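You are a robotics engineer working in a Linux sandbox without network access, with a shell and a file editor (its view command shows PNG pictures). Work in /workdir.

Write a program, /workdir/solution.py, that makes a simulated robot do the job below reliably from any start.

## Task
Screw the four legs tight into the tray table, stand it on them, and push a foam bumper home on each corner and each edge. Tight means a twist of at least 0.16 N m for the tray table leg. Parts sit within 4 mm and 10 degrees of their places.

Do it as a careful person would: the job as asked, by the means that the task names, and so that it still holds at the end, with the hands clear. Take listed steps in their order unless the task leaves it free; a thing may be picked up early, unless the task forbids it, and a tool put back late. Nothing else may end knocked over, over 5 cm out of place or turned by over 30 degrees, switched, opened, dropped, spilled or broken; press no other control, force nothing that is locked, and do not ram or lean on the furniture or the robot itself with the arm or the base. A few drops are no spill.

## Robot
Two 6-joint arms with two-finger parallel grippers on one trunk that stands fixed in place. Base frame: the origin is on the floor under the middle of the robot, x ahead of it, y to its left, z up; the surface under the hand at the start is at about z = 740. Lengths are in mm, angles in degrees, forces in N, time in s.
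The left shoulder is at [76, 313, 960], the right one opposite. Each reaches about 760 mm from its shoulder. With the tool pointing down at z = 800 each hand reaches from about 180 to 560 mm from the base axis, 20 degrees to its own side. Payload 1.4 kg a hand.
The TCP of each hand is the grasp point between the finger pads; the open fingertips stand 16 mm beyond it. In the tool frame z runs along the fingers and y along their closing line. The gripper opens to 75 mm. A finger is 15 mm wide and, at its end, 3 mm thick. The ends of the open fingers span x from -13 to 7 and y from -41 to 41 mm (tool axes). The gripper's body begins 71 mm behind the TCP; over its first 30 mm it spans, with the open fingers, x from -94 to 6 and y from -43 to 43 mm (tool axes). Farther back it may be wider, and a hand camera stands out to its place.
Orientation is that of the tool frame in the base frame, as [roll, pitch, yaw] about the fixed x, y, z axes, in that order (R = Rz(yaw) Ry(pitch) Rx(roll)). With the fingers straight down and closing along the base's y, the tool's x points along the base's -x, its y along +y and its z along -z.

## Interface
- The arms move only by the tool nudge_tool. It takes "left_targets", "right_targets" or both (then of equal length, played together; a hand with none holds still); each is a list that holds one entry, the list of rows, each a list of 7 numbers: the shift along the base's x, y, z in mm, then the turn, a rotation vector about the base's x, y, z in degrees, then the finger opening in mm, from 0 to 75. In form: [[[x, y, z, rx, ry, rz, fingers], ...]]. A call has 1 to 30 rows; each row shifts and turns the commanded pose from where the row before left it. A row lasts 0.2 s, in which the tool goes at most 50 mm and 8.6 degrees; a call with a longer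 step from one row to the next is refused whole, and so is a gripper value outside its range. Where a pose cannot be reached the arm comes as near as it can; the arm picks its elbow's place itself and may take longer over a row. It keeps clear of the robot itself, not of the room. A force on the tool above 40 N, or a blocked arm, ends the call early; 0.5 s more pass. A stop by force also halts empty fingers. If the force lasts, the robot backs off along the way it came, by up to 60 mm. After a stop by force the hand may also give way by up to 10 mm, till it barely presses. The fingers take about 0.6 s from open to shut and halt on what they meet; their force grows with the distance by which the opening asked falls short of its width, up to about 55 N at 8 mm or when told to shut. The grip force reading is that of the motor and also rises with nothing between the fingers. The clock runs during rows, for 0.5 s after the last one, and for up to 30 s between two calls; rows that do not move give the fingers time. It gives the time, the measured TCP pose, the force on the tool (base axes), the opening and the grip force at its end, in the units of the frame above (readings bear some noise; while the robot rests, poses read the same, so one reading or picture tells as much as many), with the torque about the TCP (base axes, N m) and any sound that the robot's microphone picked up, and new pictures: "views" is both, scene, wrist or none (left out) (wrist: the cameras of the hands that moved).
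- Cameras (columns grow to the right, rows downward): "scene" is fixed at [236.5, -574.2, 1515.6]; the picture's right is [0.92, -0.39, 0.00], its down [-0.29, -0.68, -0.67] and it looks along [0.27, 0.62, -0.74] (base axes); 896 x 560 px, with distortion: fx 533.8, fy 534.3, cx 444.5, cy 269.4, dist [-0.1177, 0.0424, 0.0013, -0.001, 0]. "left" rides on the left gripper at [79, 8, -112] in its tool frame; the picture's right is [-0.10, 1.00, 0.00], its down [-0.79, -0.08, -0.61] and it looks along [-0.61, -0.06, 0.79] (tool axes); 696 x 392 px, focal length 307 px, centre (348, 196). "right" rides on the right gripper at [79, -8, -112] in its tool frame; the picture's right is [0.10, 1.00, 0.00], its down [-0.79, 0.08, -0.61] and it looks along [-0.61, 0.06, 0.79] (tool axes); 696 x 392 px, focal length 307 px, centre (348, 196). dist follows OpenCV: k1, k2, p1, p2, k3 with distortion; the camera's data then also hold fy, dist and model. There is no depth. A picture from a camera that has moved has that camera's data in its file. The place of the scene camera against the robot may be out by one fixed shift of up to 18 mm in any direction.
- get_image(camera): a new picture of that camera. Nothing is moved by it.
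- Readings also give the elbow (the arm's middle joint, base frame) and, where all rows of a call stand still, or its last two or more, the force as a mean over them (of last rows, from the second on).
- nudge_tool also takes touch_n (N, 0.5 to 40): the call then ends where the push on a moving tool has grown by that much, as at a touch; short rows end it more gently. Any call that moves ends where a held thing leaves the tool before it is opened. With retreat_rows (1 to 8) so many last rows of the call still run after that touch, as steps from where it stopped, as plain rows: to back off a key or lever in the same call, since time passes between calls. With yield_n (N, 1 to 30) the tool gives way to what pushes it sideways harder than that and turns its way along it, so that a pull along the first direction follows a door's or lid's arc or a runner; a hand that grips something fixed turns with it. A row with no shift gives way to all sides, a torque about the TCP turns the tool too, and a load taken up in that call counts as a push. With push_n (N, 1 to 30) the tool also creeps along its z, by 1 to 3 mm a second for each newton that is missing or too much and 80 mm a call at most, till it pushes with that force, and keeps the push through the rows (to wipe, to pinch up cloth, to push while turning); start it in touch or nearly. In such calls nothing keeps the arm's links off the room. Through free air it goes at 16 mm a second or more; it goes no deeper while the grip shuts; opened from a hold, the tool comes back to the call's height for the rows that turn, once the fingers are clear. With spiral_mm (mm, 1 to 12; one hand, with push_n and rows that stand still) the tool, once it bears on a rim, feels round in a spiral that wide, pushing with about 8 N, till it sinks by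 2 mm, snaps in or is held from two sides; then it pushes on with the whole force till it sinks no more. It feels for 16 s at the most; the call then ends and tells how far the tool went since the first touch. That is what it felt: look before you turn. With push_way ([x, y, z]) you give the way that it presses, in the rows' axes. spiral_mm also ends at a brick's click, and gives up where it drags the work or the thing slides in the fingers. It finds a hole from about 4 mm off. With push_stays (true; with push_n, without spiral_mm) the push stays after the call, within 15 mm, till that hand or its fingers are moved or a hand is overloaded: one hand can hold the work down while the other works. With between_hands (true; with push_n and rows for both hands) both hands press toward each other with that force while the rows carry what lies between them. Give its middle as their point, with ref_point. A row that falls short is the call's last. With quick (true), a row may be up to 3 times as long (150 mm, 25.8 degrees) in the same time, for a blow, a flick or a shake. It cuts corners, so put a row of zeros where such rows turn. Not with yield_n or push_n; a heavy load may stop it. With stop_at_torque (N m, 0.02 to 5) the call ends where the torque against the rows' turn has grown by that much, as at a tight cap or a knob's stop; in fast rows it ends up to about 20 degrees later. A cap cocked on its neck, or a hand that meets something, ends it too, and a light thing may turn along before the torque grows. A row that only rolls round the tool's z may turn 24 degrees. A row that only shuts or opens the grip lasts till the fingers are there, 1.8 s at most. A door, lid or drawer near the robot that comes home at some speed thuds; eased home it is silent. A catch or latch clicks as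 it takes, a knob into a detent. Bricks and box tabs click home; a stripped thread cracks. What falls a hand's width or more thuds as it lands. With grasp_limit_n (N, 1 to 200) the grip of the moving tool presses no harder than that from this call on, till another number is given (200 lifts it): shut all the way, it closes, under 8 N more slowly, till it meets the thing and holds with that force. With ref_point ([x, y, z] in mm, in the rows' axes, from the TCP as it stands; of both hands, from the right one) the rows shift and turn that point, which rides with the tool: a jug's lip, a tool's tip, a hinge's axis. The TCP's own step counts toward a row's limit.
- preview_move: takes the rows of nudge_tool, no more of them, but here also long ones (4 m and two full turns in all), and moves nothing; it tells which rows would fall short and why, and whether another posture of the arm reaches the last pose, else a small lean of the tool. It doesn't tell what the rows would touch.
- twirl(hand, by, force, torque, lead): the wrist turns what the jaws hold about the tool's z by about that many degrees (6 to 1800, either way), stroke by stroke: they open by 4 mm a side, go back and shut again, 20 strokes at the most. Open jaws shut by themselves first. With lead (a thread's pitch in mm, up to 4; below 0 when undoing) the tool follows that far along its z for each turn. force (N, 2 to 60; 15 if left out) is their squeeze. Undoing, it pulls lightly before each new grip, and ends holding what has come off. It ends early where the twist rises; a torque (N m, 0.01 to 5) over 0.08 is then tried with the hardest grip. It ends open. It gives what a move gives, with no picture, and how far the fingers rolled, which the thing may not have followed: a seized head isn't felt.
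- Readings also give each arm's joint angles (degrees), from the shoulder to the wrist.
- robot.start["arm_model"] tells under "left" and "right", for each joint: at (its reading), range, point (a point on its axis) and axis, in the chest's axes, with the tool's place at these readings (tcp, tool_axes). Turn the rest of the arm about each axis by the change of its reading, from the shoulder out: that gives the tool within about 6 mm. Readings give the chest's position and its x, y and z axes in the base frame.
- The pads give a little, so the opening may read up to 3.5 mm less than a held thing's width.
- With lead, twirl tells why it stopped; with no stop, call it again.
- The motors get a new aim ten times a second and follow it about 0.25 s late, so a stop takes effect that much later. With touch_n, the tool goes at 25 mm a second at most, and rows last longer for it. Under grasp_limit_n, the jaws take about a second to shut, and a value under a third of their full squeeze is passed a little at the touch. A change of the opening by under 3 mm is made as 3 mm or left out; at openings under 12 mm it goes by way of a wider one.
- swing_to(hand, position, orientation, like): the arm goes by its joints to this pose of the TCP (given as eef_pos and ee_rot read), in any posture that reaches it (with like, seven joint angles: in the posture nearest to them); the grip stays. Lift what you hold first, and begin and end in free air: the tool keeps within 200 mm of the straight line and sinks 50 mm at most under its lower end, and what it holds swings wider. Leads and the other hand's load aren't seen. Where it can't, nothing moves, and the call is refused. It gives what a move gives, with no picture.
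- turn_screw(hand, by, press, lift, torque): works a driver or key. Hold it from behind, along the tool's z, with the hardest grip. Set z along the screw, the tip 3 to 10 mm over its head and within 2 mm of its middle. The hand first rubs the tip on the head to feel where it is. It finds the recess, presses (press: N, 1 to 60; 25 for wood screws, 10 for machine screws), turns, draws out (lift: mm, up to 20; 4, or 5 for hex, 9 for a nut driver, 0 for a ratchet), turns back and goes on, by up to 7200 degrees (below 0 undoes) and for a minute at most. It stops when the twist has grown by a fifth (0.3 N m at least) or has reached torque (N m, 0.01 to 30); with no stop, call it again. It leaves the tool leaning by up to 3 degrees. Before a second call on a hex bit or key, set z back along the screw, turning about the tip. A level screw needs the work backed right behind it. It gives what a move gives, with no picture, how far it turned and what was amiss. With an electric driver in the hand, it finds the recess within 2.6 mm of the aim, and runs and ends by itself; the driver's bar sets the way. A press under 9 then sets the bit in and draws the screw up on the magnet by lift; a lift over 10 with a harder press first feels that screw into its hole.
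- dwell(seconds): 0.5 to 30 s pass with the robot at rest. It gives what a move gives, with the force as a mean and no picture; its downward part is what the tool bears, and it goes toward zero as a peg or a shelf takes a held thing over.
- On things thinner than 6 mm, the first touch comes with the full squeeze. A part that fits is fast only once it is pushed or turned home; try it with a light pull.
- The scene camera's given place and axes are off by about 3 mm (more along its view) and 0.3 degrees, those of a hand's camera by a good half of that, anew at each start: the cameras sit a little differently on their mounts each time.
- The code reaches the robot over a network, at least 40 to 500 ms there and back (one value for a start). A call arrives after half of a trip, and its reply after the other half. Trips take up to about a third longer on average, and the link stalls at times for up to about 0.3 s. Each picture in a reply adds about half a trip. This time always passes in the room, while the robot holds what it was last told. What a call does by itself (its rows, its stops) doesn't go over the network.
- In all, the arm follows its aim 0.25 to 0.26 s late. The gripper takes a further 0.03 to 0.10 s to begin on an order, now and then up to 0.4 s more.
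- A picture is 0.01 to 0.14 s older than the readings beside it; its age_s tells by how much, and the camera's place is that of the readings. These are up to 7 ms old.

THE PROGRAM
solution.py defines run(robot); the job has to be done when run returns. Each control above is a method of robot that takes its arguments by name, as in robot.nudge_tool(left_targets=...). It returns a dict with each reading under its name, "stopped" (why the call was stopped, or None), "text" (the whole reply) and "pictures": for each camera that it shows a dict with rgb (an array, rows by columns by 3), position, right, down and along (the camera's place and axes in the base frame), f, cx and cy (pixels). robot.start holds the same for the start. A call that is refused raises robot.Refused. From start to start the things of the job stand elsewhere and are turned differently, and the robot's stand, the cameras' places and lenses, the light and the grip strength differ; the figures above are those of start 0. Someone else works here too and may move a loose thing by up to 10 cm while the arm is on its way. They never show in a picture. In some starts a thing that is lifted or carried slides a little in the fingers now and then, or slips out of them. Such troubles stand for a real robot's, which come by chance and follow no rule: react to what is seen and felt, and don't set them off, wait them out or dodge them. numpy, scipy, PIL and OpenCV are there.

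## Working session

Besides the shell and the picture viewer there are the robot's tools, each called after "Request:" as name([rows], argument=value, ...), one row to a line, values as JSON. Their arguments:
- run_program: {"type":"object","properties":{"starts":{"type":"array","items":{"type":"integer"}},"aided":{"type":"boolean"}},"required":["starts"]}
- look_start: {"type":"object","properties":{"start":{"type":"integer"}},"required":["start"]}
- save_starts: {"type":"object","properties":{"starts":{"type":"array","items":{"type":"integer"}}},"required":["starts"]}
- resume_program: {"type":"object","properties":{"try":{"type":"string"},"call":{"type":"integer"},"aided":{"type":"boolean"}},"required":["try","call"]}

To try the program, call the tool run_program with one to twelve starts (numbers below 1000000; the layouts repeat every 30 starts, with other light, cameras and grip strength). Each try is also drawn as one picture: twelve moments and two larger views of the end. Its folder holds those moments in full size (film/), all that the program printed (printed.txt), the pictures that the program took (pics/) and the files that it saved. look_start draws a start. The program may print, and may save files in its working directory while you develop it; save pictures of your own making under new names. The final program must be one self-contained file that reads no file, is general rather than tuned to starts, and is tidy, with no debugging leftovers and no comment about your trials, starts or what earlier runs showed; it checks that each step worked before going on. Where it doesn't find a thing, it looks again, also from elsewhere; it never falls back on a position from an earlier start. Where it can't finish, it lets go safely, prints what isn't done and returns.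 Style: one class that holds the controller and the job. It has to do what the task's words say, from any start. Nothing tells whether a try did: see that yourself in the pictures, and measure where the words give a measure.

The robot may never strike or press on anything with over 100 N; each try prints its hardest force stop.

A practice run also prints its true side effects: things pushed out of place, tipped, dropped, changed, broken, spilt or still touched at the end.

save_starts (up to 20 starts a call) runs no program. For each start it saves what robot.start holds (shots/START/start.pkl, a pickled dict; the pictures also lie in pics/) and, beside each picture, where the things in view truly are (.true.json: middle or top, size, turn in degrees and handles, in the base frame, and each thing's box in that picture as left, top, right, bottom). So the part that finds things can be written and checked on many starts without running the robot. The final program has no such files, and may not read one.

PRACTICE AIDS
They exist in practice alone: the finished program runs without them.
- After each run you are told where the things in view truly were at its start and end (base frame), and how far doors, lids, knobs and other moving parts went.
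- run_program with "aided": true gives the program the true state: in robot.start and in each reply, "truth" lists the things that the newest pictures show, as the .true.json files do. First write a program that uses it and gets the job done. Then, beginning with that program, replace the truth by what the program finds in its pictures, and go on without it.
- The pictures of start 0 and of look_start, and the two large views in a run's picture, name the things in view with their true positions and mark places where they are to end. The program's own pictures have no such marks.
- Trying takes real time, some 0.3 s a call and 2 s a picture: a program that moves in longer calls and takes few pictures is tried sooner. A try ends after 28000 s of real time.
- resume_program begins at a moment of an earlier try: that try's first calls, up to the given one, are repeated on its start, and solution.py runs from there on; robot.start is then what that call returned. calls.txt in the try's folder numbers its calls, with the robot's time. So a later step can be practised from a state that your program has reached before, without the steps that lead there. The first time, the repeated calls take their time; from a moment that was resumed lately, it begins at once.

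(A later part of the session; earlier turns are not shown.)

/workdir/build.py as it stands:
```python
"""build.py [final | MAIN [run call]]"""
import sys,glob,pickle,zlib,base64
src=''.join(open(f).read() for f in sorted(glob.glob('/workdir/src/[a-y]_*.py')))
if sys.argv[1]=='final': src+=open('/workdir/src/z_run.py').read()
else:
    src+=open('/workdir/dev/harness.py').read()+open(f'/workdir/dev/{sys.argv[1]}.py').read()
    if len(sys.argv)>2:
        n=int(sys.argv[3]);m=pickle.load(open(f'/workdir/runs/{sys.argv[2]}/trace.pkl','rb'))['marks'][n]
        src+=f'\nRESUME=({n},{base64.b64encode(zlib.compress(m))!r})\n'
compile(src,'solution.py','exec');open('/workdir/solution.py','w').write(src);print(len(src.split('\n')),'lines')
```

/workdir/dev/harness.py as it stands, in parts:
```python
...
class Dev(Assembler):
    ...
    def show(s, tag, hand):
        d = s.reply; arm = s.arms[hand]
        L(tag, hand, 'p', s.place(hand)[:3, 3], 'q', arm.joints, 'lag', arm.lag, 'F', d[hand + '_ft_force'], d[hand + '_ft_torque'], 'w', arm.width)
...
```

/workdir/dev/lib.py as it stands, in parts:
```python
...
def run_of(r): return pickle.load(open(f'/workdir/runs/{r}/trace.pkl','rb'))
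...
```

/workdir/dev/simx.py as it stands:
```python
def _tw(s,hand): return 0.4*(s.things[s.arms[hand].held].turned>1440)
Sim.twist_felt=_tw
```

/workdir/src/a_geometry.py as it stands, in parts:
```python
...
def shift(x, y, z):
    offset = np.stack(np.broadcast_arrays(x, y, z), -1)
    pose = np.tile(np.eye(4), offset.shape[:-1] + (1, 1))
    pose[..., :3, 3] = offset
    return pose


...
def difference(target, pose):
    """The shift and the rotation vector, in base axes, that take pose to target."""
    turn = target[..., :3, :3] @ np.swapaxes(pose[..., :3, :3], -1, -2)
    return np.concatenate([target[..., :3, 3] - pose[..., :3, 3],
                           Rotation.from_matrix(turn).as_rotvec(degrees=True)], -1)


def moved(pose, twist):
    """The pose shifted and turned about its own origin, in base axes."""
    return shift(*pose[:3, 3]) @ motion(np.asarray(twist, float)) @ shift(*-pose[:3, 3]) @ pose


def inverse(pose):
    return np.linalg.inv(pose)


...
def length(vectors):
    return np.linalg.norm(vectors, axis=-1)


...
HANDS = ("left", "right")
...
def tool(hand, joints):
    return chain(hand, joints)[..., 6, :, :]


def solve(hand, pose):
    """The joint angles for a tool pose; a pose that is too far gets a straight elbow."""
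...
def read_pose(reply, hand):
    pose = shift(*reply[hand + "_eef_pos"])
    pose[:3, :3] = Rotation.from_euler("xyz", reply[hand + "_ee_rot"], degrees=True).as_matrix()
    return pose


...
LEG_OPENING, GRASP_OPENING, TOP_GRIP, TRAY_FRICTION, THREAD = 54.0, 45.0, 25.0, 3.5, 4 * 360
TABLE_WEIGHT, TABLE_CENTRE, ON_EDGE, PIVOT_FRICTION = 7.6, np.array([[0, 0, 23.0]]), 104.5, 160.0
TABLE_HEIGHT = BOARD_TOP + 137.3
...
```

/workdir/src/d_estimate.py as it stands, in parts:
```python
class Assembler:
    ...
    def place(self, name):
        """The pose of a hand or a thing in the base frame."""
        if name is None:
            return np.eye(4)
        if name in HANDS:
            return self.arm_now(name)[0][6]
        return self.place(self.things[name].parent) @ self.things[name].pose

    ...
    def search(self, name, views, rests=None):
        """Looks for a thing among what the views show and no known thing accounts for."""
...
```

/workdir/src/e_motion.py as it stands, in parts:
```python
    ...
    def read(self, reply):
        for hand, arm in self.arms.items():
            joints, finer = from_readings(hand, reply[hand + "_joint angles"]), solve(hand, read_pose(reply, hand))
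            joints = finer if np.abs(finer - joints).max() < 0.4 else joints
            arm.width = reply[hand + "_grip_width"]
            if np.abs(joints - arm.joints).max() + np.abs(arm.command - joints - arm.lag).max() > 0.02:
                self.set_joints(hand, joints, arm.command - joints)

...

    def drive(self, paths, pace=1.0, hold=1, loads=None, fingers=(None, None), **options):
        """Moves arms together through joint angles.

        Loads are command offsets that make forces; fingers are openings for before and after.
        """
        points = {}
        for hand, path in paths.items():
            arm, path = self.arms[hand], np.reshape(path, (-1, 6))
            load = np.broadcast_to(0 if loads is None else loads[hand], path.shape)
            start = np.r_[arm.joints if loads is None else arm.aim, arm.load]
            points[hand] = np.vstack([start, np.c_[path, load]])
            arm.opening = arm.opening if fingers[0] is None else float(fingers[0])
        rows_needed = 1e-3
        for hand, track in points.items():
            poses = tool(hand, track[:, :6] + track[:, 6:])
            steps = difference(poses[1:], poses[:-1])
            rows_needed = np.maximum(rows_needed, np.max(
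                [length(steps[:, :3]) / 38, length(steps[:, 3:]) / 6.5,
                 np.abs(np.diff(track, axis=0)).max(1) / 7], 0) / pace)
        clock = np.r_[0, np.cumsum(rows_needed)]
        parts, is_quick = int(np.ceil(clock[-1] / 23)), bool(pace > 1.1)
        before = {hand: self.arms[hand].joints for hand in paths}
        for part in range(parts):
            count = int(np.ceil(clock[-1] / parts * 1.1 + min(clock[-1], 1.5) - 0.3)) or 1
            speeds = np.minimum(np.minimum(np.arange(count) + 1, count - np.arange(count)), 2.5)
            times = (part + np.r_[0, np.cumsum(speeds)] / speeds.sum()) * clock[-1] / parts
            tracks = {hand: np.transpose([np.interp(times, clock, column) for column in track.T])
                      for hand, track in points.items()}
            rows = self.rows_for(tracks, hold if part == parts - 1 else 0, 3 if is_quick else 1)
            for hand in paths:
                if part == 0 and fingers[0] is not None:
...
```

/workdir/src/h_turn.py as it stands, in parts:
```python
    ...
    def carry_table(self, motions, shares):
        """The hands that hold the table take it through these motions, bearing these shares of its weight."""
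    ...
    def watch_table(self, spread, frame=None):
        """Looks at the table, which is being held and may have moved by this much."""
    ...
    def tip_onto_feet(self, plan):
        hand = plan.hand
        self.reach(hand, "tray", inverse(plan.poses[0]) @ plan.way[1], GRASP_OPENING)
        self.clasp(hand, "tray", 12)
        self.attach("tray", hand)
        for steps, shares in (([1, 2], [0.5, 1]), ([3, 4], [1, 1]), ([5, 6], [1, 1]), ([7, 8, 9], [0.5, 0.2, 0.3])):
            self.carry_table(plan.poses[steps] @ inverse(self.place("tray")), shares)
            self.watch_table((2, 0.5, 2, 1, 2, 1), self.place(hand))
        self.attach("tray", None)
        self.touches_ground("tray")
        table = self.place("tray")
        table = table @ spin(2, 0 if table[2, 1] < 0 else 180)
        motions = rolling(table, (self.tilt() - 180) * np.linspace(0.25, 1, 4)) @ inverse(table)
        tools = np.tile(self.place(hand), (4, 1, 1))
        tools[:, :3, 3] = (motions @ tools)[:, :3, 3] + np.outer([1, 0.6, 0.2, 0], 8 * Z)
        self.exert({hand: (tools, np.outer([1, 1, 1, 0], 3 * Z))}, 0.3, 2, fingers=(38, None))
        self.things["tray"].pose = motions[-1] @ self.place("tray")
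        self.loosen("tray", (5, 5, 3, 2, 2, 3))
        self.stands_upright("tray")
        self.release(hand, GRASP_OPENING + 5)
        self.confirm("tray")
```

View /workdir/start0/pics/000_scene.png

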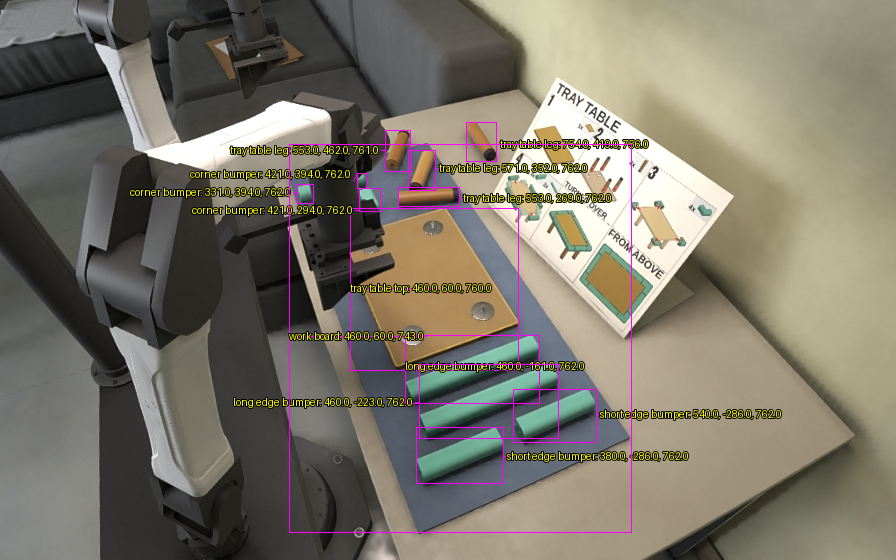

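```bash
cd /workdir; ls runs; cat runs/020_start22/log.txt | tail -40; ls runs/020_start22; cat dev/lib.py; python3 dev/sim.py m_t2 019_start22:235 -v
```

```text
002_start1
004_start0
005_start16
005_start22
006_start16
006_start22
007_start0
007_start1
007_start12
007_start14
007_start16
007_start17
007_start19
007_start22
007_start25
007_start5
007_start8
007_start9
008_start22
009_start22
010_start22
011_start22
012_start22
013_start22
014_start22
015_start22
016_start22
017_start22
018_start22
019_start22
020_start22
021_start22
022_start22
023_start22
 [ 49.3   2.6 130.1 -13.8  14.9 -59.1]
 [ 54.9   1.9 139.7 -27.5  22.5 -61.5]
 [ 61.5   5.9 148.8 -46.5  31.3 -65.5]
 [ 71.3  17.3 155.3 -61.9  40.4 -61. ]
 [ 78.4   7.2 161.4 -55.1  46.9 -57. ]]
[235 0] MARK tip_onto_feet 
[238 783]   look right innov 1.0 0.22 le4:225/0.78/0.60
[240 787]   grip right 0 -> 11.9 55.7
[241 790] carry right p [363.   31.9 997.4] q [ 47.5  12.6  89.6  40.5  -8.5 -38.9] lag [-0.2 -3.9 -3.1 -5.4 -0.  -1.3] F [-0.4, -0.6, -10.2] [-0.04, 0.03, 0.0] w 11.9
[241 790]    miss [ 0.  -0.4 -0.8  3.8 -0.1  0.1] [ 0.  -2.3 -2.  -9.4  0.2 -1. ] ([386.0, 33.0, 900.0], -91.0, 107)
[242 791]   look right innov 1.7 0.37 try:263/1.00/1.00 le4:251/0.75/0.56 try(array([ 0.4, -2.1, -1.2]), -91.0, 107)
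[242 791]    table [391.8  38.1 901. ] 106.2635942598662 {'try': (array([ 0.4, -2.1, -1.2]), -91.0, 107)} (array([281.3, -72.3, 779.9]), np.float64(33.87424991015223))
[243 796] STOPPED stopped in row 13 (right hand): the arm was blocked; the commanded pose is now the measured one
[244 797] FAILED tip_onto_feet a move was stopped: stopped in row 13 (right hand): the arm was blocked; the commanded pose is now the measured one
[244 797] Traceback (most recent call last):
  File "solution.py", line 2093, in run
    try: main(a)
         ~~~~^^^
  File "solution.py", line 2104, in main
    a.tip_onto_feet(p)
    ~~~~~~~~~~~~~~~^^^
  File "solution.py", line 2077, in method
    try: return getattr(Assembler, name)(s, *a, **k)
                ~~~~~~~~~~~~~~~~~~~~~~~~^^^^^^^^^^^^
  File "solution.py", line 1979, in tip_onto_feet
    self.carry_table(plan.poses[steps] @ inverse(self.place("tray")), shares)
    ~~~~~~~~~~~~~~~~^^^^^^^^^^^^^^^^^^^^^^^^^^^^^^^^^^^^^^^^^^^^^^^^^^^^^^^^^
  File "solution.py", line 1849, in carry_table
    self.exert({hand: (motions @ self.place(hand), weights, np.cross(levers, weights) / 1000)
    ~~~~~~~~~~^^^^^^^^^^^^^^^^^^^^^^^^^^^^^^^^^^^^^^^^^^^^^^^^^^^^^^^^^^^^^^^^^^^^^^^^^^^^^^^
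                for hand in hands}, 0.4, 2)
                ^^^^^^^^^^^^^^^^^^^^^^^^^^^
  File "solution.py", line 1214, in exert
    self.drive(paths, pace, hold, loads, **options)
    ~~~~~~~~~~^^^^^^^^^^^^^^^^^^^^^^^^^^^^^^^^^^^^^
  File "solution.py", line 1167, in drive
    raise RuntimeError(f"a move was stopped: {stopped}")
RuntimeError: a move was stopped: stopped in row 13 (right hand): the arm was blocked; the commanded pose is now the measured one

[244 797] MARK end
calls.txt
film
film.png
log.txt
pics
printed.txt
solution.py
trace.pkl
import sys,pickle,json,time,glob,os
os.chdir('/tmp')
src=''.join(open(f).read() for f in sorted(glob.glob('/workdir/src/[a-y]_*.py')))+open('/workdir/dev/harness.py').read()
exec(src)
os.chdir('/workdir')
def L(*a): 
    if VERB: print(*a)
VERB=False
def run_of(r): return pickle.load(open(f'/workdir/runs/{r}/trace.pkl','rb'))
def with_pics(r,d):
    files=sorted(glob.glob(f'/workdir/runs/{r}/pics/*_*.png'))
    byhand={h:[f for f in files if f.endswith(h+'.png') and not os.path.basename(f).startswith('000')] for h in HANDS+('scene',)}
    for c in d['calls']:
        for h,p in c['pictures'].items():
            if byhand[h]: p['file']=byhand[h].pop(0)
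    return d
def rgb_of(p): return cv2.imread(p['file'])[...,::-1].copy()
class Replay:
    class Refused(Exception): pass
    def __init__(s,r):
        s.d=with_pics(r,run_of(r));s.start=s.d['start'];s.i=0
    def __getattr__(s,name):
        def call(**k):
            c=dict(s.d['calls'][s.i]);s.i+=1
            assert c['call'][0]==name
            c['pictures']={h:dict(p,rgb=rgb_of(p)) for h,p in c['pictures'].items()}
            return c
        return call
def state_at(d,n,pick=None):
    a=Dev.__new__(Dev);a.views=[];a.trace=[];a.marks={};_load(a,pickle.loads(d['marks'][n]));return a
def all_truth(d,upto=10**9):
    T={}
    for c in [d['start']]+[c for c in d['calls'] if c['n']<=upto]:
        for t in c.get('truth') or []: T[t['name'],tuple(np.round(np.array(t['centre'])/8))]=t
    return list(T.values())
def compare(a,T):
    B=[t for t in T if 'board' in t['name']][0];b=a.place('board');Bt=shift(*B['centre'][:2],746)@spin(2,wrapped(B['yaw']+90,180));out=[]
    for n in PARTS+['leaflet']:
        if n not in a.things or a.things[n].lost: out.append(f'{_short(n)}:MISSING');continue
        k=a.things[n].kind;M=Bt@inverse(b)@a.place(n);c=_centre(k,M)
        if k=='leaflet': c=M[:3,3]+[0,0,133]
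        TT=[t for t in T if t['name']==_NAMES.get(k,'tray table leaflet')]
        if not TT: continue
        t=min(TT,key=lambda t:length(c-t['centre']));e=c-t['centre']
        if k=='leg':
            tilt=np.degrees(np.arccos(M[2,2]));ang=wrapped(heading(M[:3,2])-t['yaw']+90) if 10<t['tilt']<170 else 0
            out.append(f"{_short(n)}:{e[0]:.0f},{e[1]:.0f},{e[2]:.0f}/{tilt-t['tilt']:.0f}")
        elif k in('long bumper','short bumper'):
            if length(e)>2.5 or M[1,1]<.99: out.append(f"{_short(n)}:{e.round(0)} slot {M[:3,1].round(1)}")
        elif length(e)>(2.5 if k!='leaflet' else 12): out.append(f"{_short(n)}:{e.round(0)}")
    return ' '.join(out)+f" board {(b[:2,3]-Bt[:2,3]).round(0)}"
def overlay(a,view,rgb,sc=2):
    im=cv2.resize(np.clip(rgb[...,::-1]*1.2,0,255).astype(np.uint8),None,fx=sc,fy=sc,interpolation=cv2.INTER_CUBIC)
    cam=a.camera(view.hand)
    for name,(P,n,col,sp,by) in a.outlines(view,[k for k,t in a.things.items() if not t.lost]).items():
        px=project(view,cam,carry(a.place(name),P));d,f=find_edges(view,px,n,col,by,np.full(len(P),2.6))
        for u,ok in zip(px,f&(np.abs(d)<1.6)): cv2.circle(im,(int((u[0]+.5)*sc),int((u[1]+.5)*sc)),1,(0,255,0) if ok else (0,0,255),-1)
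    return im
plan right 1.372110413110343 [[   0.5    0.9    0. ]
 [   0.  -101.8   -0.2]] [408.1 -12.9 883. ] 88.68637902960957
[[ 46.6   7.8  95.3  43.5  -9.2 -39.5]
 [ 47.9  13.2  97.5  35.7  -8.5 -38.4]
 [ 47.8  12.9  88.8  44.7  -8.6 -38.5]
 [ 43.7  16.   83.7  47.4 -10.7 -42.1]
 [ 44.8   9.8  92.2  38.   -3.5 -45.5]
 [ 45.3   5.3 103.1  24.9   2.3 -49.9]
 [ 46.2   2.8 116.8   6.7   7.9 -54.7]
 [ 49.3   2.6 130.1 -13.8  14.9 -59.1]
 [ 54.9   1.9 139.7 -27.5  22.5 -61.5]
 [ 61.5   5.9 148.8 -46.5  31.3 -65.5]
 [ 71.3  17.3 155.3 -61.9  40.4 -61. ]
 [ 78.4   7.2 161.4 -55.1  46.9 -57. ]]
MARK tip_onto_feet 
  grip right 0 -> 11 [0, 0, 0]
carry right p [352.9  25.4 996.7] q [ 47.9  12.7  88.6  44.5  -8.5 -38.5] lag [-0.4 -4.1 -2.3 -4.6 -0.1 -1.1] F [0, 0, 0] [0, 0, 0] w 11
   miss [ 0.  0.  0.  0. -0.  0.] [ 0.  -2.3 -2.  -4.9  0.2 -0.6] 
   table [378.2  24.2 898.9] 104.1134323548356 {} (array([ 398.8, -139.2,  786.4]), np.float64(40.353400718518174))
carry right p [ 391.1    6.8 1013.5] q [ 45.1   9.6  92.1  37.7  -3.3 -45.6] lag [-0.  -4.2 -1.1 -7.6  1.6 -1.9] F [0, 0, 0] [0, 0, 0] w 11
   miss [0. 0. 0. 0. 0. 0.] [ 0.  -2.4 -2.2 -6.7  1.3 -1.4] 
   table [434.4   5.3 922.2] 114.96831195943524 {} (array([ 342.6, -108.1,  791.3]), np.float64(45.31421307803612))
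carry right p [413.3  -9.9 985.9] q [ 46.4   2.6 116.7   6.1   8.3 -54.9] lag [ -0.   -4.4  -1.4 -10.5   3.   -3.2] F [0, 0, 0] [0, 0, 0] w 11
   miss [0. 0. 0. 0. 0. 0.] [ 0.  -2.5 -2.5 -9.6  2.7 -2.7] 
   table [485.2 -12.  915. ] 134.97141083929353 {} (array([ 442.8, -127.8,  761.3]), np.float64(15.337153813040231))
carry right p [354.3 -10.4 936. ] q [ 61.7   6.2 148.7 -46.6  31.6 -65.6] lag [-0.   0.2  0.4 -3.9  1.2 -1.7] F [0, 0, 0] [0, 0, 0] w 11
   miss [ 0.  0.  0.  0. -0.  0.] [ 0.  -0.7 -0.6 -3.   0.9 -1.2] 
   table [449.5 -13.  902.1] 159.97185504751013 {} (array([ 474.8, -131.5,  745.7]), np.float64(-0.3314171107897437))
== 019_start22:235 calls 17 pics 6 t 41 cpu 1
```

```bash
cd /workdir; sed -i 's/TABLE_WEIGHT, TABLE_CENTRE, ON_EDGE, PIVOT_FRICTION = 7.6,/TABLE_WEIGHT, TABLE_CENTRE, ON_EDGE, PIVOT_FRICTION = 8.0,/' src/a_geometry.py; python3 build.py m_t2 019_start22 235
```

```text
2107 lines
```

Request:
resume_program(try="019_start22", call=235, aided=true)

```text
start 22: the program ran to its end; ended at 802 s after 11 calls; force stops 0; side effects: tray top is still touched; picture: runs/024_start22/film.png
truly, at the start (base frame, mm): tray table top middle [360.0, 10.0, 760.0], turned -90.0 degrees; tray table leg middle [498.0, 287.0, 761.0], turned 95.0 degrees; tray table leg middle [468.0, 377.0, 761.0], turned -96.0 degrees; tray table leg middle [446.0, 215.0, 811.0], turned 16.0 degrees; tray table leg middle [507.0, 191.0, 762.0], turned -177.0 degrees; corner bumper middle [321.0, 244.0, 762.0], turned 45.0 degrees; corner bumper middle [321.0, 344.0, 762.0], turned 45.0 degrees; corner bumper middle [231.0, 244.0, 762.0], turned 45.0 degrees; corner bumper middle [231.0, 344.0, 762.0], turned 45.0 degrees; long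 edge bumper middle [360.0, -211.0, 762.0], turned 0.0 degrees; short edge bumper middle [280.0, -336.0, 762.0], turned 0.0 degrees; long edge bumper middle [360.0, -273.0, 762.0], turned 0.0 degrees; short edge bumper middle [440.0, -336.0, 762.0], turned 0.0 degrees; work board middle [360.0, 10.0, 743.0], turned -90.0 degrees; tray table leaflet middle [710.0, 101.0, 873.0], turned -87.0 degrees
truly, at the end (base frame, mm): tray table top middle [471.0, -25.0, 893.0], turned -93.0 degrees; tray table leg middle [473.0, 92.0, 799.0], turned -82.0 degrees; tray table leg middle [460.0, -142.0, 799.0], turned -79.0 degrees; tray table leg middle [385.0, 97.0, 900.0], turned 97.0 degrees; tray table leg middle [371.0, -137.0, 900.0], turned -67.0 degrees; corner bumper middle [321.0, 244.0, 762.0], turned 45.0 degrees; corner bumper middle [321.0, 344.0, 762.0], turned 45.0 degrees; corner bumper middle [231.0, 244.0, 762.0], turned 45.0 degrees; corner bumper middle [231.0, 344.0, 762.0], turned 45.0 degrees; long edge bumper middle [360.0, -211.0, 762.0], turned 0.0 degrees; short edge bumper middle [280.0, -336.0, 762.0], turned 0.0 degrees; long edge bumper middle [360.0, -273.0, 762.0], turned 0.0 degrees; short edge bumper middle [440.0, -336.0, 762.0], turned 0.0 degrees; work board middle [360.0, 10.0, 743.0], turned -90.0 degrees; tray table leaflet middle [710.0, 101.0, 873.0], turned -87.0 degrees

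  File "solution.py", line 1849, in carry_table
    self.exert({hand: (motions @ self.place(hand), weights, np.cross(levers, weights) / 1000)
    ~~~~~~~~~~^^^^^^^^^^^^^^^^^^^^^^^^^^^^^^^^^^^^^^^^^^^^^^^^^^^^^^^^^^^^^^^^^^^^^^^^^^^^^^^
                for hand in hands}, 0.4, 2)
                ^^^^^^^^^^^^^^^^^^^^^^^^^^^
  File "solution.py", line 1214, in exert
    self.drive(paths, pace, hold, loads, **options)
    ~~~~~~~~~~^^^^^^^^^^^^^^^^^^^^^^^^^^^^^^^^^^^^^
  File "solution.py", line 1167, in drive
    raise RuntimeError(f"a move was stopped: {stopped}")
RuntimeError: a move was stopped: stopped in row 16 (right hand): the arm was blocked; the commanded pose is now the measured one

calls 246 time 802.2 cpu 2 wall 35
```

```bash
cd /workdir; tail -n +13 runs/024_start22/log.txt | cut -c1-260
```

```text
 [ 71.3  17.3 155.3 -61.9  40.4 -61. ]
 [ 78.4   7.2 161.4 -55.1  46.9 -57. ]]
[235 0] MARK tip_onto_feet 
[238 783]   look right innov 1.1 0.2 
[240 787]   grip right 0 -> 11.9 56.2
[241 790] carry right p [354.2  22.5 991.7] q [ 47.6  12.5  89.7  43.8  -8.2 -38.5] lag [-0.2 -4.  -3.1 -4.4  0.5 -1.2] F [-1.5, -0.3, -10.5] [0.0, 0.02, -0.04] w 11.9
[241 790]    miss [ 0.1 -0.4 -0.6  0.6 -0.1 -0.2] [ 0.  -2.4 -2.1 -5.2  0.2 -0.6] ([373.0, 19.0, 893.0], -92.0, 104)
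[242 791]   look right innov 1.2 0.27 try:262/1.00/1.00 try(array([ 0.8, -2. , -1.4]), -92.0, 104)
[242 791]    table [379.5  24.  894.5] 104.08956388148525 {'try': (array([ 0.8, -2. , -1.4]), -92.0, 104)} (array([ 399.1, -139.2,  781.4]), np.float64(35.40625935129469))
[243 795] carry right p [ 393.7    5.  1009. ] q [ 44.9  10.6  91.3  38.8  -3.3 -45.5] lag [ 0.6 -5.  -0.6 -8.7  2.1 -2.1] F [2.8, 2.9, -7.6] [0.01, 0.25, 0.0] w 11.9
[243 795]    miss [ 0.2 -1.2  0.8 -0.7  0.2 -0.3] [ 0.  -2.5 -2.3 -7.   1.4 -1.4] ([429.0, 0.0, 914.0], -92.0, 114)
[244 796]   look right innov 0.9 0.24 try:261/1.00/1.00 try(array([-0.1, -1.7, -1.2]), -92.0, 114)
[244 796]    table [434.2   5.8 916.1] 113.97792080088976 {'try': (array([-0.1, -1.7, -1.2]), -92.0, 114)} (array([345.2, 122.9, 787. ]), np.float64(41.035448712711855))
[245 801] STOPPED stopped in row 16 (right hand): the arm was blocked; the commanded pose is now the measured one
[246 802] FAILED tip_onto_feet a move was stopped: stopped in row 16 (right hand): the arm was blocked; the commanded pose is now the measured one
[246 802] Traceback (most recent call last):
  File "solution.py", line 2093, in run
    try: main(a)
         ~~~~^^^
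  File "solution.py", line 2104, in main
    a.tip_onto_feet(p)
    ~~~~~~~~~~~~~~~^^^
  File "solution.py", line 2077, in method
    try: return getattr(Assembler, name)(s, *a, **k)
                ~~~~~~~~~~~~~~~~~~~~~~~~^^^^^^^^^^^^
  File "solution.py", line 1979, in tip_onto_feet
    self.carry_table(plan.poses[steps] @ inverse(self.place("tray")), shares)
    ~~~~~~~~~~~~~~~~^^^^^^^^^^^^^^^^^^^^^^^^^^^^^^^^^^^^^^^^^^^^^^^^^^^^^^^^^
  File "solution.py", line 1849, in carry_table
    self.exert({hand: (motions @ self.place(hand), weights, np.cross(levers, weights) / 1000)
    ~~~~~~~~~~^^^^^^^^^^^^^^^^^^^^^^^^^^^^^^^^^^^^^^^^^^^^^^^^^^^^^^^^^^^^^^^^^^^^^^^^^^^^^^^
                for hand in hands}, 0.4, 2)
                ^^^^^^^^^^^^^^^^^^^^^^^^^^^
  File "solution.py", line 1214, in exert
    self.drive(paths, pace, hold, loads, **options)
    ~~~~~~~~~~^^^^^^^^^^^^^^^^^^^^^^^^^^^^^^^^^^^^^
  File "solution.py", line 1167, in drive
    raise RuntimeError(f"a move was stopped: {stopped}")
RuntimeError: a move was stopped: stopped in row 16 (right hand): the arm was blocked; the commanded pose is now the measured one

[246 802] MARK end
```

```bash
cd /workdir; cat > dev/bl.py <<'E'
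"""bl.py RUN... : command-to-pose lag at the end of every loaded or stopped call"""
exec(open('/workdir/dev/lib.py').read())
import re
for r in sys.argv[1:]:
    d=run_of(r);cmd={}
    n0=min(d['marks']);st=pickle.loads(d['marks'][n0])
    for h in HANDS: cmd[h]=tool(h,st['arms'][h]['command'])
    for c in d['calls']:
        name,k=c['call']
        if name=='swing_to':
            P=shift(*k['position']);P[:3,:3]=Rotation.from_euler('xyz',k['orientation'],degrees=True).as_matrix();cmd[k['hand']]=P;continue
        for h in HANDS:
            rows=k.get(h+'_targets',[[]])[0]
            if not rows: continue
            m=re.search(r'row (\d+)',c['stopped'] or '');lim=int(m.group(1)) if m else len(rows)
            hist=[]
            for row in rows[:lim]: cmd[h]=moved(cmd[h],row[:6]);hist.append(cmd[h])
            P=read_pose(c,h);e=difference(cmd[h],P)
            if c['stopped'] or length(e[:3])>35:
                print(r,c['n'],h,'rows',lim,len(rows),'lag',e.round(0),'|',length(e[:3]).round(0),length(e[3:]).round(1),'q',(solve(h,cmd[h])-solve(h,P)).round(1),'F',c[h+'_ft_force'],'step',np.round(rows[lim-1][:6],1),'STOP' if c['stopped'] else '')
E
python3 dev/bl.py 018_start22 019_start22 020_start22 021_start22 022_start22 023_start22 024_start22; python3 - <<'E'
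import pickle
d=pickle.load(open('/workdir/runs/024_start22/trace.pkl','rb'))
c=[c for c in d['calls'] if c['stopped']][0]
print(c['text'][:1500]);import numpy as np;print(np.round(c['call'][1]['right_targets'][0],1))
E
```

```text
018_start22 223 left rows 12 12 lag [-23.  -2. -34.   2.   8.  -3.] | 41.0 8.7 q [-0.8  2.9  1.8  2.2  5.7 -1.6] F [1.8, 4.1, 10.6] step [0. 0. 0. 0. 0. 0.] 
018_start22 223 right rows 12 12 lag [-37.  -7. -53.  -3.  12.   3.] | 65.0 13.2 q [ 0.7  3.8  3.8  2.6 -9.3  1.9] F [-2.0, -6.3, 18.2] step [0. 0. 0. 0. 0. 0.] 
019_start22 221 left rows 22 22 lag [ 17. -15.  47.  -8.  -9.   2.] | 52.0 12.0 q [-0.7 -1.6 -1.4 -7.9 -1.9 -1.8] F [3.1, 1.0, -4.9] step [0. 0. 0. 0. 0. 0.] 
019_start22 221 right rows 22 22 lag [11.  5. 34.  6. -7. -3.] | 36.0 9.5 q [ 0.5 -2.1  0.  -6.4  3.3  0.7] F [1.0, -0.3, -2.4] step [0. 0. 0. 0. 0. 0.] 
019_start22 222 left rows 1 1 lag [ 17. -15.  47.  -8.  -9.   2.] | 52.0 11.8 q [-0.7 -1.5 -1.6 -7.7 -1.8 -1.8] F [2.6, 1.2, -4.5] step [0. 0. 0. 0. 0. 0.] 
019_start22 222 right rows 1 1 lag [11.  5. 34.  6. -7. -2.] | 36.0 9.5 q [ 0.4 -2.2  0.  -6.5  3.2  0.7] F [0.9, -0.8, -3.2] step [0. 0. 0. 0. 0. 0.] 
020_start22 241 right rows 12 12 lag [18. 15. 65.  9. -9.  1.] | 69.0 12.7 q [-0.2 -3.9 -3.1 -5.4 -0.  -1.3] F [-0.4, -0.6, -10.2] step [0. 0. 0. 0. 0. 0.] 
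020_start22 242 right rows 1 1 lag [18. 15. 65.  9. -9.  1.] | 69.0 12.6 q [-0.3 -3.9 -3.1 -5.4 -0.1 -1.4] F [-0.6, -0.4, -10.2] step [0. 0. 0. 0. 0. 0.] 
020_start22 243 right rows 13 13 lag [ 28.  20.  95.  11. -17.   0.] | 101.0 20.4 q [  0.5  -5.9  -1.6 -12.5   2.9  -2.7] F [-0.8, 0.1, -7.1] step [0. 0. 0. 0. 0. 0.] STOP
021_start22 236 left rows 1 1 lag [ 213.  202. -219.    6.    2.    6.] | 366.0 9.1 q [ 59.9  59.2   0.4 -69.3  30.3  47. ] F [0.5, -0.7, -0.2] step [0. 0. 0. 0. 0. 0.] 
021_start22 237 left rows 21 21 lag [ 209.  203. -235.    5.    4.    8.] | 374.0 10.1 q [  16.3   86.2 -119.9   37.     2.8    9.9] F [0.2, 0.2, 1.4] step [0. 0. 0. 0. 0. 0.] 
021_start22 238 left rows 7 7 lag [ 208.  202. -236.    5.    4.    8.] | 373.0 10.0 q [  16.4   83.  -121.1   41.4    3.    10.2] F [-0.3, 0.7, 0.9] step [0. 0. 0. 0. 0. 0.] 
021_start22 239 left rows 7 7 lag [ 177.  201. -261.    6.   12.    6.] | 373.0 15.1 q [  16.7   83.8 -121.2   48.2    1.5   13.5] F [1.8, -0.4, 4.9] step [0. 0. 0. 0. 0. 0.] 
022_start22 236 left rows 1 1 lag [ 217.  204. -144.    4.   36.    5.] | 331.0 36.4 q [ 61.2  64.2 -45.2   4.9  32.8  47.2] F [0.5, -0.6, -0.2] step [0. 0. 0. 0. 0. 0.] 
022_start22 237 left rows 21 21 lag [ 213.  206. -159.   -1.   37.    8.] | 336.0 38.3 q [  15.6   71.6 -119.9   85.2   -1.1    8.8] F [0.3, 0.3, 1.4] step [0. 0. 0. 0. 0. 0.] 
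022_start22 238 left rows 7 7 lag [ 212.  205. -160.   -1.   37.    8.] | 335.0 38.3 q [  15.7   68.  -121.2   90.2   -0.9    9.2] F [-0.3, 0.7, 1.3] step [0. 0. 0. 0. 0. 0.] 
022_start22 239 left rows 7 7 lag [ 182.  204. -185.    1.   45.    7.] | 330.0 46.0 q [  15.6   70.2 -121.3   95.3   -4.1   10.4] F [1.4, -0.5, 4.7] step [0. 0. 0. 0. 0. 0.] 
022_start22 240 left rows 7 7 lag [ 153.  201. -202.   -1.   52.    8.] | 324.0 52.7 q [  16.    72.  -121.1   99.9   -5.3    9.8] F [0.8, 1.0, 8.4] step [0. 0. 0. 0. 0. 0.] 
022_start22 241 left rows 7 7 lag [ 138.  201. -203.   -0.   55.    8.] | 317.0 55.3 q [  16.2   73.6 -120.7  100.4   -6.6   10. ] F [3.4, -0.6, 8.7] step [0. 0. 0. 0. 0. 0.] 
022_start22 242 left rows 7 7 lag [  90.  198. -233.    0.   65.    8.] | 319.0 65.4 q [  16.5   77.6 -120.   105.4   -9.7   10. ] F [-1.5, 0.8, 3.6] step [0. 0. 0. 0. 0. 0.] STOP
022_start22 250 left rows 5 5 lag [ -8.  33. -46.  12.   1.  -2.] | 57.0 12.0 q [  0.5   3.9  -0.3  -4.  -11.5   3.7] F [-2.0, -3.3, 12.5] step [0. 0. 0. 0. 0. 0.] 
022_start22 251 left rows 5 5 lag [-12.  43. -57.  16.   2.  -3.] | 72.0 16.0 q [  0.6   4.3   0.5  -5.9 -15.2   4.8] F [-2.4, -3.0, 15.8] step [0. 0. 0. 0. 0. 0.] 
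022_start22 252 left rows 5 5 lag [-14.  54. -54.  19.   2.  -3.] | 78.0 18.9 q [  1.    3.2   1.5  -6.5 -17.9   5.4] F [3.7, -3.0, 16.1] step [0. 0. 0. 0. 0. 0.] 
022_start22 253 left rows 5 5 lag [-20.  64. -76.  22.   3.  -4.] | 101.0 22.5 q [  1.    6.1   1.2  -8.8 -21.5   6.4] F [-1.5, -6.0, 22.7] step [0. 0. 0. 0. 0. 0.] 
022_start22 254 left rows 6 6 lag [-36.  74. -90.  26.   5.  -5.] | 122.0 27.4 q [  1.    6.9   3.3 -10.7 -26.5   7.6] F [2.4, -4.0, 28.2] step [0. 0. 0. 0. 0. 0.] 
022_start22 255 left rows 6 6 lag [-28.  99. -92.  31.   4.  -4.] | 138.0 31.7 q [  2.3   7.2   3.  -13.5 -30.4   8.4] F [-0.5, 0.7, 4.3] step [0. 0. 0. 0. 0. 0.] STOP
022_start22 265 left rows 3 3 lag [-19.   3. -40.   0.   3.   1.] | 45.0 3.5 q [ 0.3  5.   2.2 -3.9 -0.7 -0.4] F [1.3, -0.8, 17.8] step [0. 0. 0. 0. 0. 0.] 
022_start22 266 left rows 3 3 lag [-23.   3. -46.   1.   4.   1.] | 51.0 4.1 q [ 0.3  5.7  2.6 -4.4 -0.8 -0.4] F [1.6, -0.8, 21.3] step [0. 0. 0. 0. 0. 0.] 
022_start22 267 left rows 4 4 lag [-28.   3. -54.   1.   5.   1.] | 61.0 4.7 q [ 0.4  6.7  3.2 -5.3 -0.8 -0.3] F [-1.0, 0.9, 24.8] step [0. 0. 0. 0. 0. 0.] 
022_start22 268 left rows 4 4 lag [-33.   0. -62.  -0.   5.   1.] | 70.0 5.4 q [ 0.4  7.8  3.6 -6.  -0.2 -0.3] F [-0.1, -0.9, 27.6] step [0. 0. 0. 0. 0. 0.] 
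022_start22 269 left rows 4 4 lag [-36.   3. -66.   1.   6.   1.] | 76.0 5.8 q [ 0.3  8.4  3.9 -6.7 -1.2 -0.3] F [0.7, 0.0, 30.8] step [0. 0. 0. 0. 0. 0.] 
022_start22 270 left rows 4 4 lag [-43.   3. -74.   1.   6.   1.] | 86.0 6.3 q [ 0.4  9.3  4.8 -7.9 -1.2 -0.2] F [0.7, -1.5, 33.9] step [0. 0. 0. 0. 0. 0.] 
023_start22 236 left rows 1 1 lag [ 210.  213. -161.  -33.   24.  -16.] | 339.0 44.1 q [ 78.1  71.4 -42.8   2.   78.3  69.7] F [0.5, -0.7, -0.2] step [0. 0. 0. 0. 0. 0.] 
023_start22 237 left rows 22 22 lag [ 205.  214. -177.  -33.   23.  -21.] | 345.0 44.8 q [  25.9   73.  -119.4   90.5   46.8   24.2] F [0.2, 0.1, 1.4] step [0. 0. 0. 0. 0. 0.] 
023_start22 238 left rows 7 7 lag [ 204.  213. -178.  -32.   23.  -21.] | 345.0 44.8 q [  26.1   69.2 -120.5   95.4   47.    24.4] F [-0.3, 0.6, 0.9] step [0. 0. 0. 0. 0. 0.] 
023_start22 239 left rows 7 7 lag [ 171.  211. -209.  -35.   31.  -18.] | 342.0 50.1 q [  26.6   71.1 -120.6  102.3   43.    25.8] F [1.2, -0.4, 6.8] step [0. 0. 0. 0. 0. 0.] 
023_start22 240 left rows 7 7 lag [ 151.  209. -218.  -36.   36.  -16.] | 337.0 53.5 q [  27.    72.4 -120.9  105.7   40.8   26.4] F [0.5, 1.1, 8.2] step [0. 0. 0. 0. 0. 0.] 
023_start22 241 left rows 5 5 lag [ 126.  206. -241.  -38.   41.  -16.] | 341.0 58.2 q [  27.3   74.3 -120.9  110.2   38.6   27.7] F [-1.4, -0.9, 15.4] step [0. 0. 0. 0. 0. 0.] 
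023_start22 242 left rows 5 5 lag [ 125.  206. -235.  -38.   41.  -15.] | 336.0 58.3 q [  27.4   74.3 -121.1  110.4   38.    27.7] F [0.6, 0.6, 12.6] step [0. 0. 0. 0. 0. 0.] 
023_start22 243 left rows 5 5 lag [  93.  207. -264.  -39.   48.  -13.] | 348.0 62.9 q [  28.    76.9 -121.   112.8   34.7   26.7] F [-0.1, 0.0, 2.9] step [0. 0. 0. 0. 0. 0.] STOP
023_start22 248 left rows 3 3 lag [-28.  -1. -23.  -1.   7.   0.] | 36.0 7.0 q [ 0.2  0.1  1.5  5.4  0.3 -0.7] F [1.3, 0.5, 2.8] step [-7.5  0.3 -7.2 -0.1  1.9  0.1] 
023_start22 249 left rows 3 3 lag [-70.   0. -63.  -0.  17.   0.] | 94.0 17.2 q [ 0.2  3.7  2.3 11.  -0.6  0.5] F [0.5, -0.5, 11.1] step [-8.7 -0.5 -6.2 -0.1  2.  -0. ] 
023_start22 250 left rows 1 1 lag [-75.  -5. -68.  -2.  19.   0.] | 101.0 18.7 q [ 0.3  4.4  2.1 12.2  1.  -0.9] F [-0.5, -0.5, 12.3] step [-4.3 -6.5 -5.5 -2.4  1.9  0.2] 
023_start22 251 left rows 1 1 lag [-104.   -6.  -86.   -2.   24.   -0.] | 135.0 24.3 q [ 0.3  5.7  3.8 14.8  1.  -0.5] F [-1.0, 0.8, 1.9] step [-25.7  -1.3 -12.8  -0.2   4.6  -0. ] STOP
023_start22 256 left rows 12 12 lag [-47.  -4. -46.  -1.  12.  -1.] | 66.0 11.6 q [-0.1  2.7  1.9  6.9  0.8  0.5] F [-0.2, -0.3, 9.2] step [0. 0. 0. 0. 0. 0.] 
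023_start22 257 left rows 12 12 lag [-69.  -5. -57.  -1.  17.  -0.] | 90.0 16.8 q [-0.   2.8  2.4 11.5  0.9 -0.3] F [1.3, 0.6, 10.3] step [0. 0. 0. 0. 0. 0.] 
023_start22 258 left rows 9 9 lag [-91.  -5. -77.  -1.  22.  -1.] | 119.0 21.8 q [-0.1  5.3  2.7 13.8  0.7  0.7] F [-0.4, 0.3, 16.2] step [0. 0. 0. 0. 0. 0.] 
023_start22 259 left rows 9 9 lag [-102.   -7.  -79.   -1.   24.   -1.] | 129.0 23.7 q [-0.2  4.9  3.7 15.1  0.8  0.8] F [0.7, -0.4, 2.0] step [0. 0. 0. 0. 0. 0.] STOP
023_start22 264 left rows 18 18 lag [-151.   -7. -107.   -2.   34.   -1.] | 185.0 34.4 q [ 0.4  8.2  4.5 21.7  1.   0.7] F [-0.2, -0.1, 0.8] step [0. 0. 0. 0. 0. 0.] STOP
023_start22 270 left rows 10 10 lag [-16.  12. -35.   5.   3.  -1.] | 40.0 5.9 q [ 0.4  3.3  0.7 -1.8 -5.7  2.3] F [-0.6, -0.4, 9.9] step [0. 0. 0. 0. 0. 0.] 
023_start22 271 left rows 10 10 lag [-15.  24. -42.  11.   2.  -3.] | 50.0 11.7 q [ -0.2   2.4   1.6  -3.8 -11.2   3.6] F [2.0, 0.6, 12.9] step [0. 0. 0. 0. 0. 0.] 
023_start22 272 left rows 9 9 lag [-34.  25. -68.  12.   5.  -4.] | 80.0 14.2 q [ -0.2   6.    2.1  -4.5 -13.7   4.4] F [0.2, -0.1, 20.8] step [0. 0. 0. 0. 0. 0.] 
023_start22 273 left rows 8 8 lag [-39.  32. -76.  14.   6.  -4.] | 91.0 16.1 q [  0.3   6.5   2.7  -5.5 -15.8   4.8] F [2.0, -1.4, 22.5] step [0. 0. 0. 0. 0. 0.] 
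023_start22 274 left rows 8 8 lag [-44.  32. -83.  16.   8.  -4.] | 99.0 18.2 q [ -0.2   7.3   2.9  -6.1 -17.7   4.1] F [1.5, 0.9, 25.6] step [0. 0. 0. 0. 0. 0.] 
023_start22 275 left rows 8 8 lag [-49.  38. -90.  18.   8.  -6.] | 109.0 20.4 q [ -0.2   8.    3.2  -6.7 -19.7   6. ] F [2.0, 0.5, 28.6] step [0. 0. 0. 0. 0. 0.] 
023_start22 276 left rows 8 8 lag [-53.  46. -94.  20.   8.  -6.] | 118.0 22.3 q [  0.3   8.2   3.7  -7.9 -21.7   6.5] F [3.3, -1.5, 30.5] step [0. 0. 0. 0. 0. 0.] 
024_start22 241 right rows 11 11 lag [17. 13. 61.  8. -9.  0.] | 65.0 11.8 q [-0.2 -4.  -3.1 -4.4  0.5 -1.2] F [-1.5, -0.3, -10.5] step [0. 0. 0. 0. 0. 0.] 
024_start22 242 right rows 1 1 lag [17. 13. 61.  8. -9.  0.] | 64.0 11.8 q [-0.2 -4.  -3.  -4.5  0.6 -1.1] F [-1.6, 0.2, -11.0] step [0. 0. 0. 0. 0. 0.] 
024_start22 243 right rows 12 12 lag [ 18.  14.  68.   8. -12.   0.] | 72.0 14.7 q [ 0.6 -5.  -0.6 -8.7  2.1 -2.1] F [2.8, 2.9, -7.6] step [0. 0. 0. 0. 0. 0.] 
024_start22 244 right rows 1 1 lag [ 18.  14.  68.   8. -12.   1.] | 72.0 14.7 q [ 0.5 -4.9 -0.8 -8.6  2.  -2.1] F [3.8, 2.3, -6.9] step [0. 0. 0. 0. 0. 0.] 
024_start22 245 right rows 16 16 lag [ 27.  13. 102.  10. -18.  -1.] | 106.0 20.7 q [  0.4  -5.1  -1.6 -13.8   4.3  -4.8] F [-0.8, -1.7, 0.0] step [0. 0. 0. 0. 0. 0.] STOP
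time: 801.0
left_eef_pos: [227.5, 422.8, 1060.5]
left_ee_rot: [180.0, 15.6, -145.1]
left_ft_force: [0.0, 0.3, -0.5]
left_ft_torque: [0.0, 0.02, 0.0]
left_grip_width: 63.7
left_finger_force: 0.1
left_joint angles: [-36.2, -15.4, 0.0, 98.5, 81.3, 89.6, -1.3]
left_elbow: [19.0, 269.9, 1213.9]
right_eef_pos: [407.5, -19.8, 984.8]
right_ee_rot: [-132.9, 23.4, -73.7]
right_ft_force: [-0.8, -1.7, 0.0]
right_ft_torque: [0.36, 0.41, 0.05]
right_grip_width: 11.9
right_finger_force: 56.1
right_joint angles: [46.2, 3.4, 0.0, 116.7, 9.0, 97.5, -53.3]
right_elbow: [85.0, -273.7, 1224.0]
right joints allow a turn about the tool's z of: [180.0, -60.0]
chest position: [0.1, -0.1, 960.2]
chest axes: [[1.0, 0.0, -0.0001], [0.0, 1.0, 0.0001], [0.0001, -0.0001, 1.0]]
stops so far: 1
stopped in row 16 (right hand): the arm was blocked; the commanded pose is now the measured one
[[ 6.   0.7  5.9  0.6 -2.6 -0.4  0. ]
 [ 4.7 -1.1  4.1  0.4 -2.6 -0.6  0. ]
 [ 3.6 -2.3  2.7  0.2 -2.5 -0.6  0. ]
 [ 2.5 -2.8  1.9  0.1 -2.2 -0.6  0. ]
 [ 2.2 -3.1  2.   0.1 -2.2 -0.7  0. ]
 [ 1.6 -2.9  1.9  0.3 -2.1 -0.6  0. ]
 [ 1.3 -0.4 -1.6  0.2 -1.5 -0.2  0. ]
 [ 1.4 -1.1 -1.5  0.1 -1.5 -0.4  0. ]
 [ 1.1 -1.3 -1.5  0.1 -1.5 -0.4  0. ]
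 [ 0.9 -1.5 -1.4  0.1 -1.5 -0.4  0. ]
 [ 0.6 -1.8 -1.4  0.1 -1.5 -0.4  0. ]
 [-0.  -2.1 -2.4 -0.  -1.2 -0.4  0. ]
 [-1.  -2.  -4.1 -0.3 -0.5 -0.2  0. ]
 [-1.5 -1.2 -4.6 -0.4  0.3  0.   0. ]
 [-0.8 -0.2 -2.  -0.2  0.5  0.1  0. ]
 [ 0.   0.   0.   0.   0.   0.   0. ]]
```

```bash
cd /workdir; python3 - <<'E'
import re
p='src/e_motion.py';s=open(p).read()
s=s.replace('''    def drive(self, paths, pace=1.0, hold=1, loads=None, fingers=(None, None), **options):
        """Moves arms together through joint angles.

        Loads are command offsets that make forces; fingers are openings for before and after.
        """''','''    def drive(self, paths, pace=1.0, hold=1, loads=None, fingers=(None, None), at_once=False, **options):
        """Moves arms together through joint angles.

        Loads are command offsets that make forces; fingers are openings for before and after.
        At once means in one call: an arm that ends a call under a heavy load counts as blocked.
        """''')
s=s.replace('''        clock = np.r_[0, np.cumsum(rows_needed)]
''','''        clock = np.r_[0, np.cumsum(rows_needed)]
        if at_once:
            clock *= min(1, 22.9 / clock[-1])
''')
open(p,'w').write(s)
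p='src/h_turn.py';s=open(p).read()
s=s.replace('''                    for hand in hands}, 0.4, 2)
        for hand in hands:
            self.show("carry"''','''                    for hand in hands}, 0.4, 2, at_once=True)
        for hand in hands:
            self.show("carry"''')
s=s.replace('''        for steps, shares in (([1, 2], [0.5, 1]), ([3, 4], [1, 1]), ([5, 6], [1, 1]), ([7, 8, 9], [0.5, 0.2, 0.3])):
            self.carry_table(plan.poses[steps] @ inverse(self.place("tray")), shares)
            self.watch_table((2, 0.5, 2, 1, 2, 1), self.place(hand))
''','''        self.watch_table((2, 0.5, 2, 1, 2, 1), self.place(hand))
        self.carry_table(plan.poses[1:10] @ inverse(self.place("tray")), [0.5, 1, 1, 1, 1, 0.9, 0.4, 0.2, 0.25])
        self.watch_table((2, 0.5, 2, 1, 2, 1), self.place(hand))
''')
open(p,'w').write(s)
E
python3 dev/sim.py m_t2 019_start22:235 -v | tail -8; python3 build.py m_t2 019_start22 235
```

```text
 [ 78.4   7.2 161.4 -55.1  46.9 -57. ]]
MARK tip_onto_feet 
  grip right 0 -> 11 [0, 0, 0]
   table [378.7  23.8 858.2] 104.1440912987511 {} (array([ 399.2, -139.6,  745.6]), np.float64(-0.3671406744538217))
carry right p [354.3 -10.4 936.1] q [ 61.7   6.2 148.7 -46.6  31.6 -65.6] lag [-0.   0.2  0.5 -3.5  1.1 -1.5] F [0, 0, 0] [0, 0, 0] w 11
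   miss [0. 0. 0. 0. 0. 0.] [ 0.  -0.6 -0.5 -2.6  0.8 -1. ] 
   table [449.5 -12.9 902.2] 159.97509878310547 {} (array([ 474.8, -131.4,  745.7]), np.float64(-0.30259165974177904))
== 019_start22:235 calls 12 pics 4 t 31 cpu 1
2110 lines
```

Request:
resume_program(try="019_start22", call=235, aided=true)

```text
start 22: the program ran to its end; ended at 809 s after 12 calls; force stops 0; side effects: none; picture: runs/025_start22/film.png
truly, at the start (base frame, mm): tray table top middle [360.0, 10.0, 760.0], turned -90.0 degrees; tray table leg middle [498.0, 287.0, 761.0], turned 95.0 degrees; tray table leg middle [468.0, 377.0, 761.0], turned -96.0 degrees; tray table leg middle [446.0, 215.0, 811.0], turned 16.0 degrees; tray table leg middle [507.0, 191.0, 762.0], turned -177.0 degrees; corner bumper middle [321.0, 244.0, 762.0], turned 45.0 degrees; corner bumper middle [321.0, 344.0, 762.0], turned 45.0 degrees; corner bumper middle [231.0, 244.0, 762.0], turned 45.0 degrees; corner bumper middle [231.0, 344.0, 762.0], turned 45.0 degrees; long edge bumper middle [360.0, -211.0, 762.0], turned 0.0 degrees; short edge bumper middle [280.0, -336.0, 762.0], turned 0.0 degrees; long edge bumper middle [360.0, -273.0, 762.0], turned 0.0 degrees; short edge bumper middle [440.0, -336.0, 762.0], turned 0.0 degrees; work board middle [360.0, 10.0, 743.0], turned -90.0 degrees; tray table leaflet middle [710.0, 101.0, 873.0], turned -87.0 degrees
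truly, at the end (base frame, mm): tray table top middle [391.0, -13.0, 876.0], turned -90.0 degrees; tray table leg middle [458.0, 104.0, 811.0], turned -72.0 degrees; tray table leg middle [459.0, -130.0, 811.0], turned -69.0 degrees; tray table leg middle [324.0, 103.0, 811.0], turned 106.0 degrees; tray table leg middle [325.0, -131.0, 811.0], turned -52.0 degrees; corner bumper middle [321.0, 244.0, 762.0], turned 45.0 degrees; corner bumper middle [321.0, 344.0, 762.0], turned 45.0 degrees; corner bumper middle [231.0, 244.0, 762.0], turned 45.0 degrees; corner bumper middle [231.0, 344.0, 762.0], turned 45.0 degrees; long edge bumper middle [360.0, -211.0, 762.0], turned 0.0 degrees; short edge bumper middle [280.0, -336.0, 762.0], turned 0.0 degrees; long edge bumper middle [360.0, -273.0, 762.0], turned 0.0 degrees; short edge bumper middle [440.0, -336.0, 762.0], turned 0.0 degrees; work board middle [360.0, 10.0, 743.0], turned -90.0 degrees
calls 247 time 809.0 cpu 2 wall 25
```

```bash
cd /workdir; tail -n +14 runs/025_start22/log.txt | cut -c1-260
```

```text
 [ 78.4   7.2 161.4 -55.1  46.9 -57. ]]
[235 0] MARK tip_onto_feet 
[238 783]   look right innov 0.9 0.14 
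[240 787]   grip right 0 -> 11.9 55.9
[241 788]   look right innov 0.6 0.2 try:262/0.99/0.99 try(array([-0. , -1.3, -1.3]), -92.0, 104)
[241 788]    table [377.6  23.7 857.7] 104.17637598391033 {'try': (array([-0. , -1.3, -1.3]), -92.0, 104)} (array([ 397.6, -139.2,  744.2]), np.float64(-1.800125690282357))
[242 796] carry right p [350.5  -7.5 937.4] q [ 62.2   5.7 148.9 -46.1  30.9 -65.4] lag [ 0.1  0.8  0.5 -4.3  2.  -1.7] F [-0.3, 1.6, -0.4] [-0.03, 0.18, -0.05] w 11.9
[242 796]    miss [-0.4  0.2  0.1 -0.5  0.7 -0.3] [ 0.  -0.6 -0.5 -2.7  0.8 -1. ] ([444.0, -13.0, 896.0], -91.0, 159)
[243 797]   look right innov 1.5 0.22 try:266/1.00/1.00 try(array([ 0.1, -0.9, -1.3]), -91.0, 159)
[243 797]    table [445.1  -6.  902.2] 158.99598397742076 {'try': (array([ 0.1, -0.9, -1.3]), -91.0, 159)} (array([ 469.9, -123.6,  745. ]), np.float64(-1.0152911526399748))
[247 809]   look right innov 1.5 0.21 try:860/0.74/0.58 co3:152/0.72/0.57
[247 809] MARK end
```

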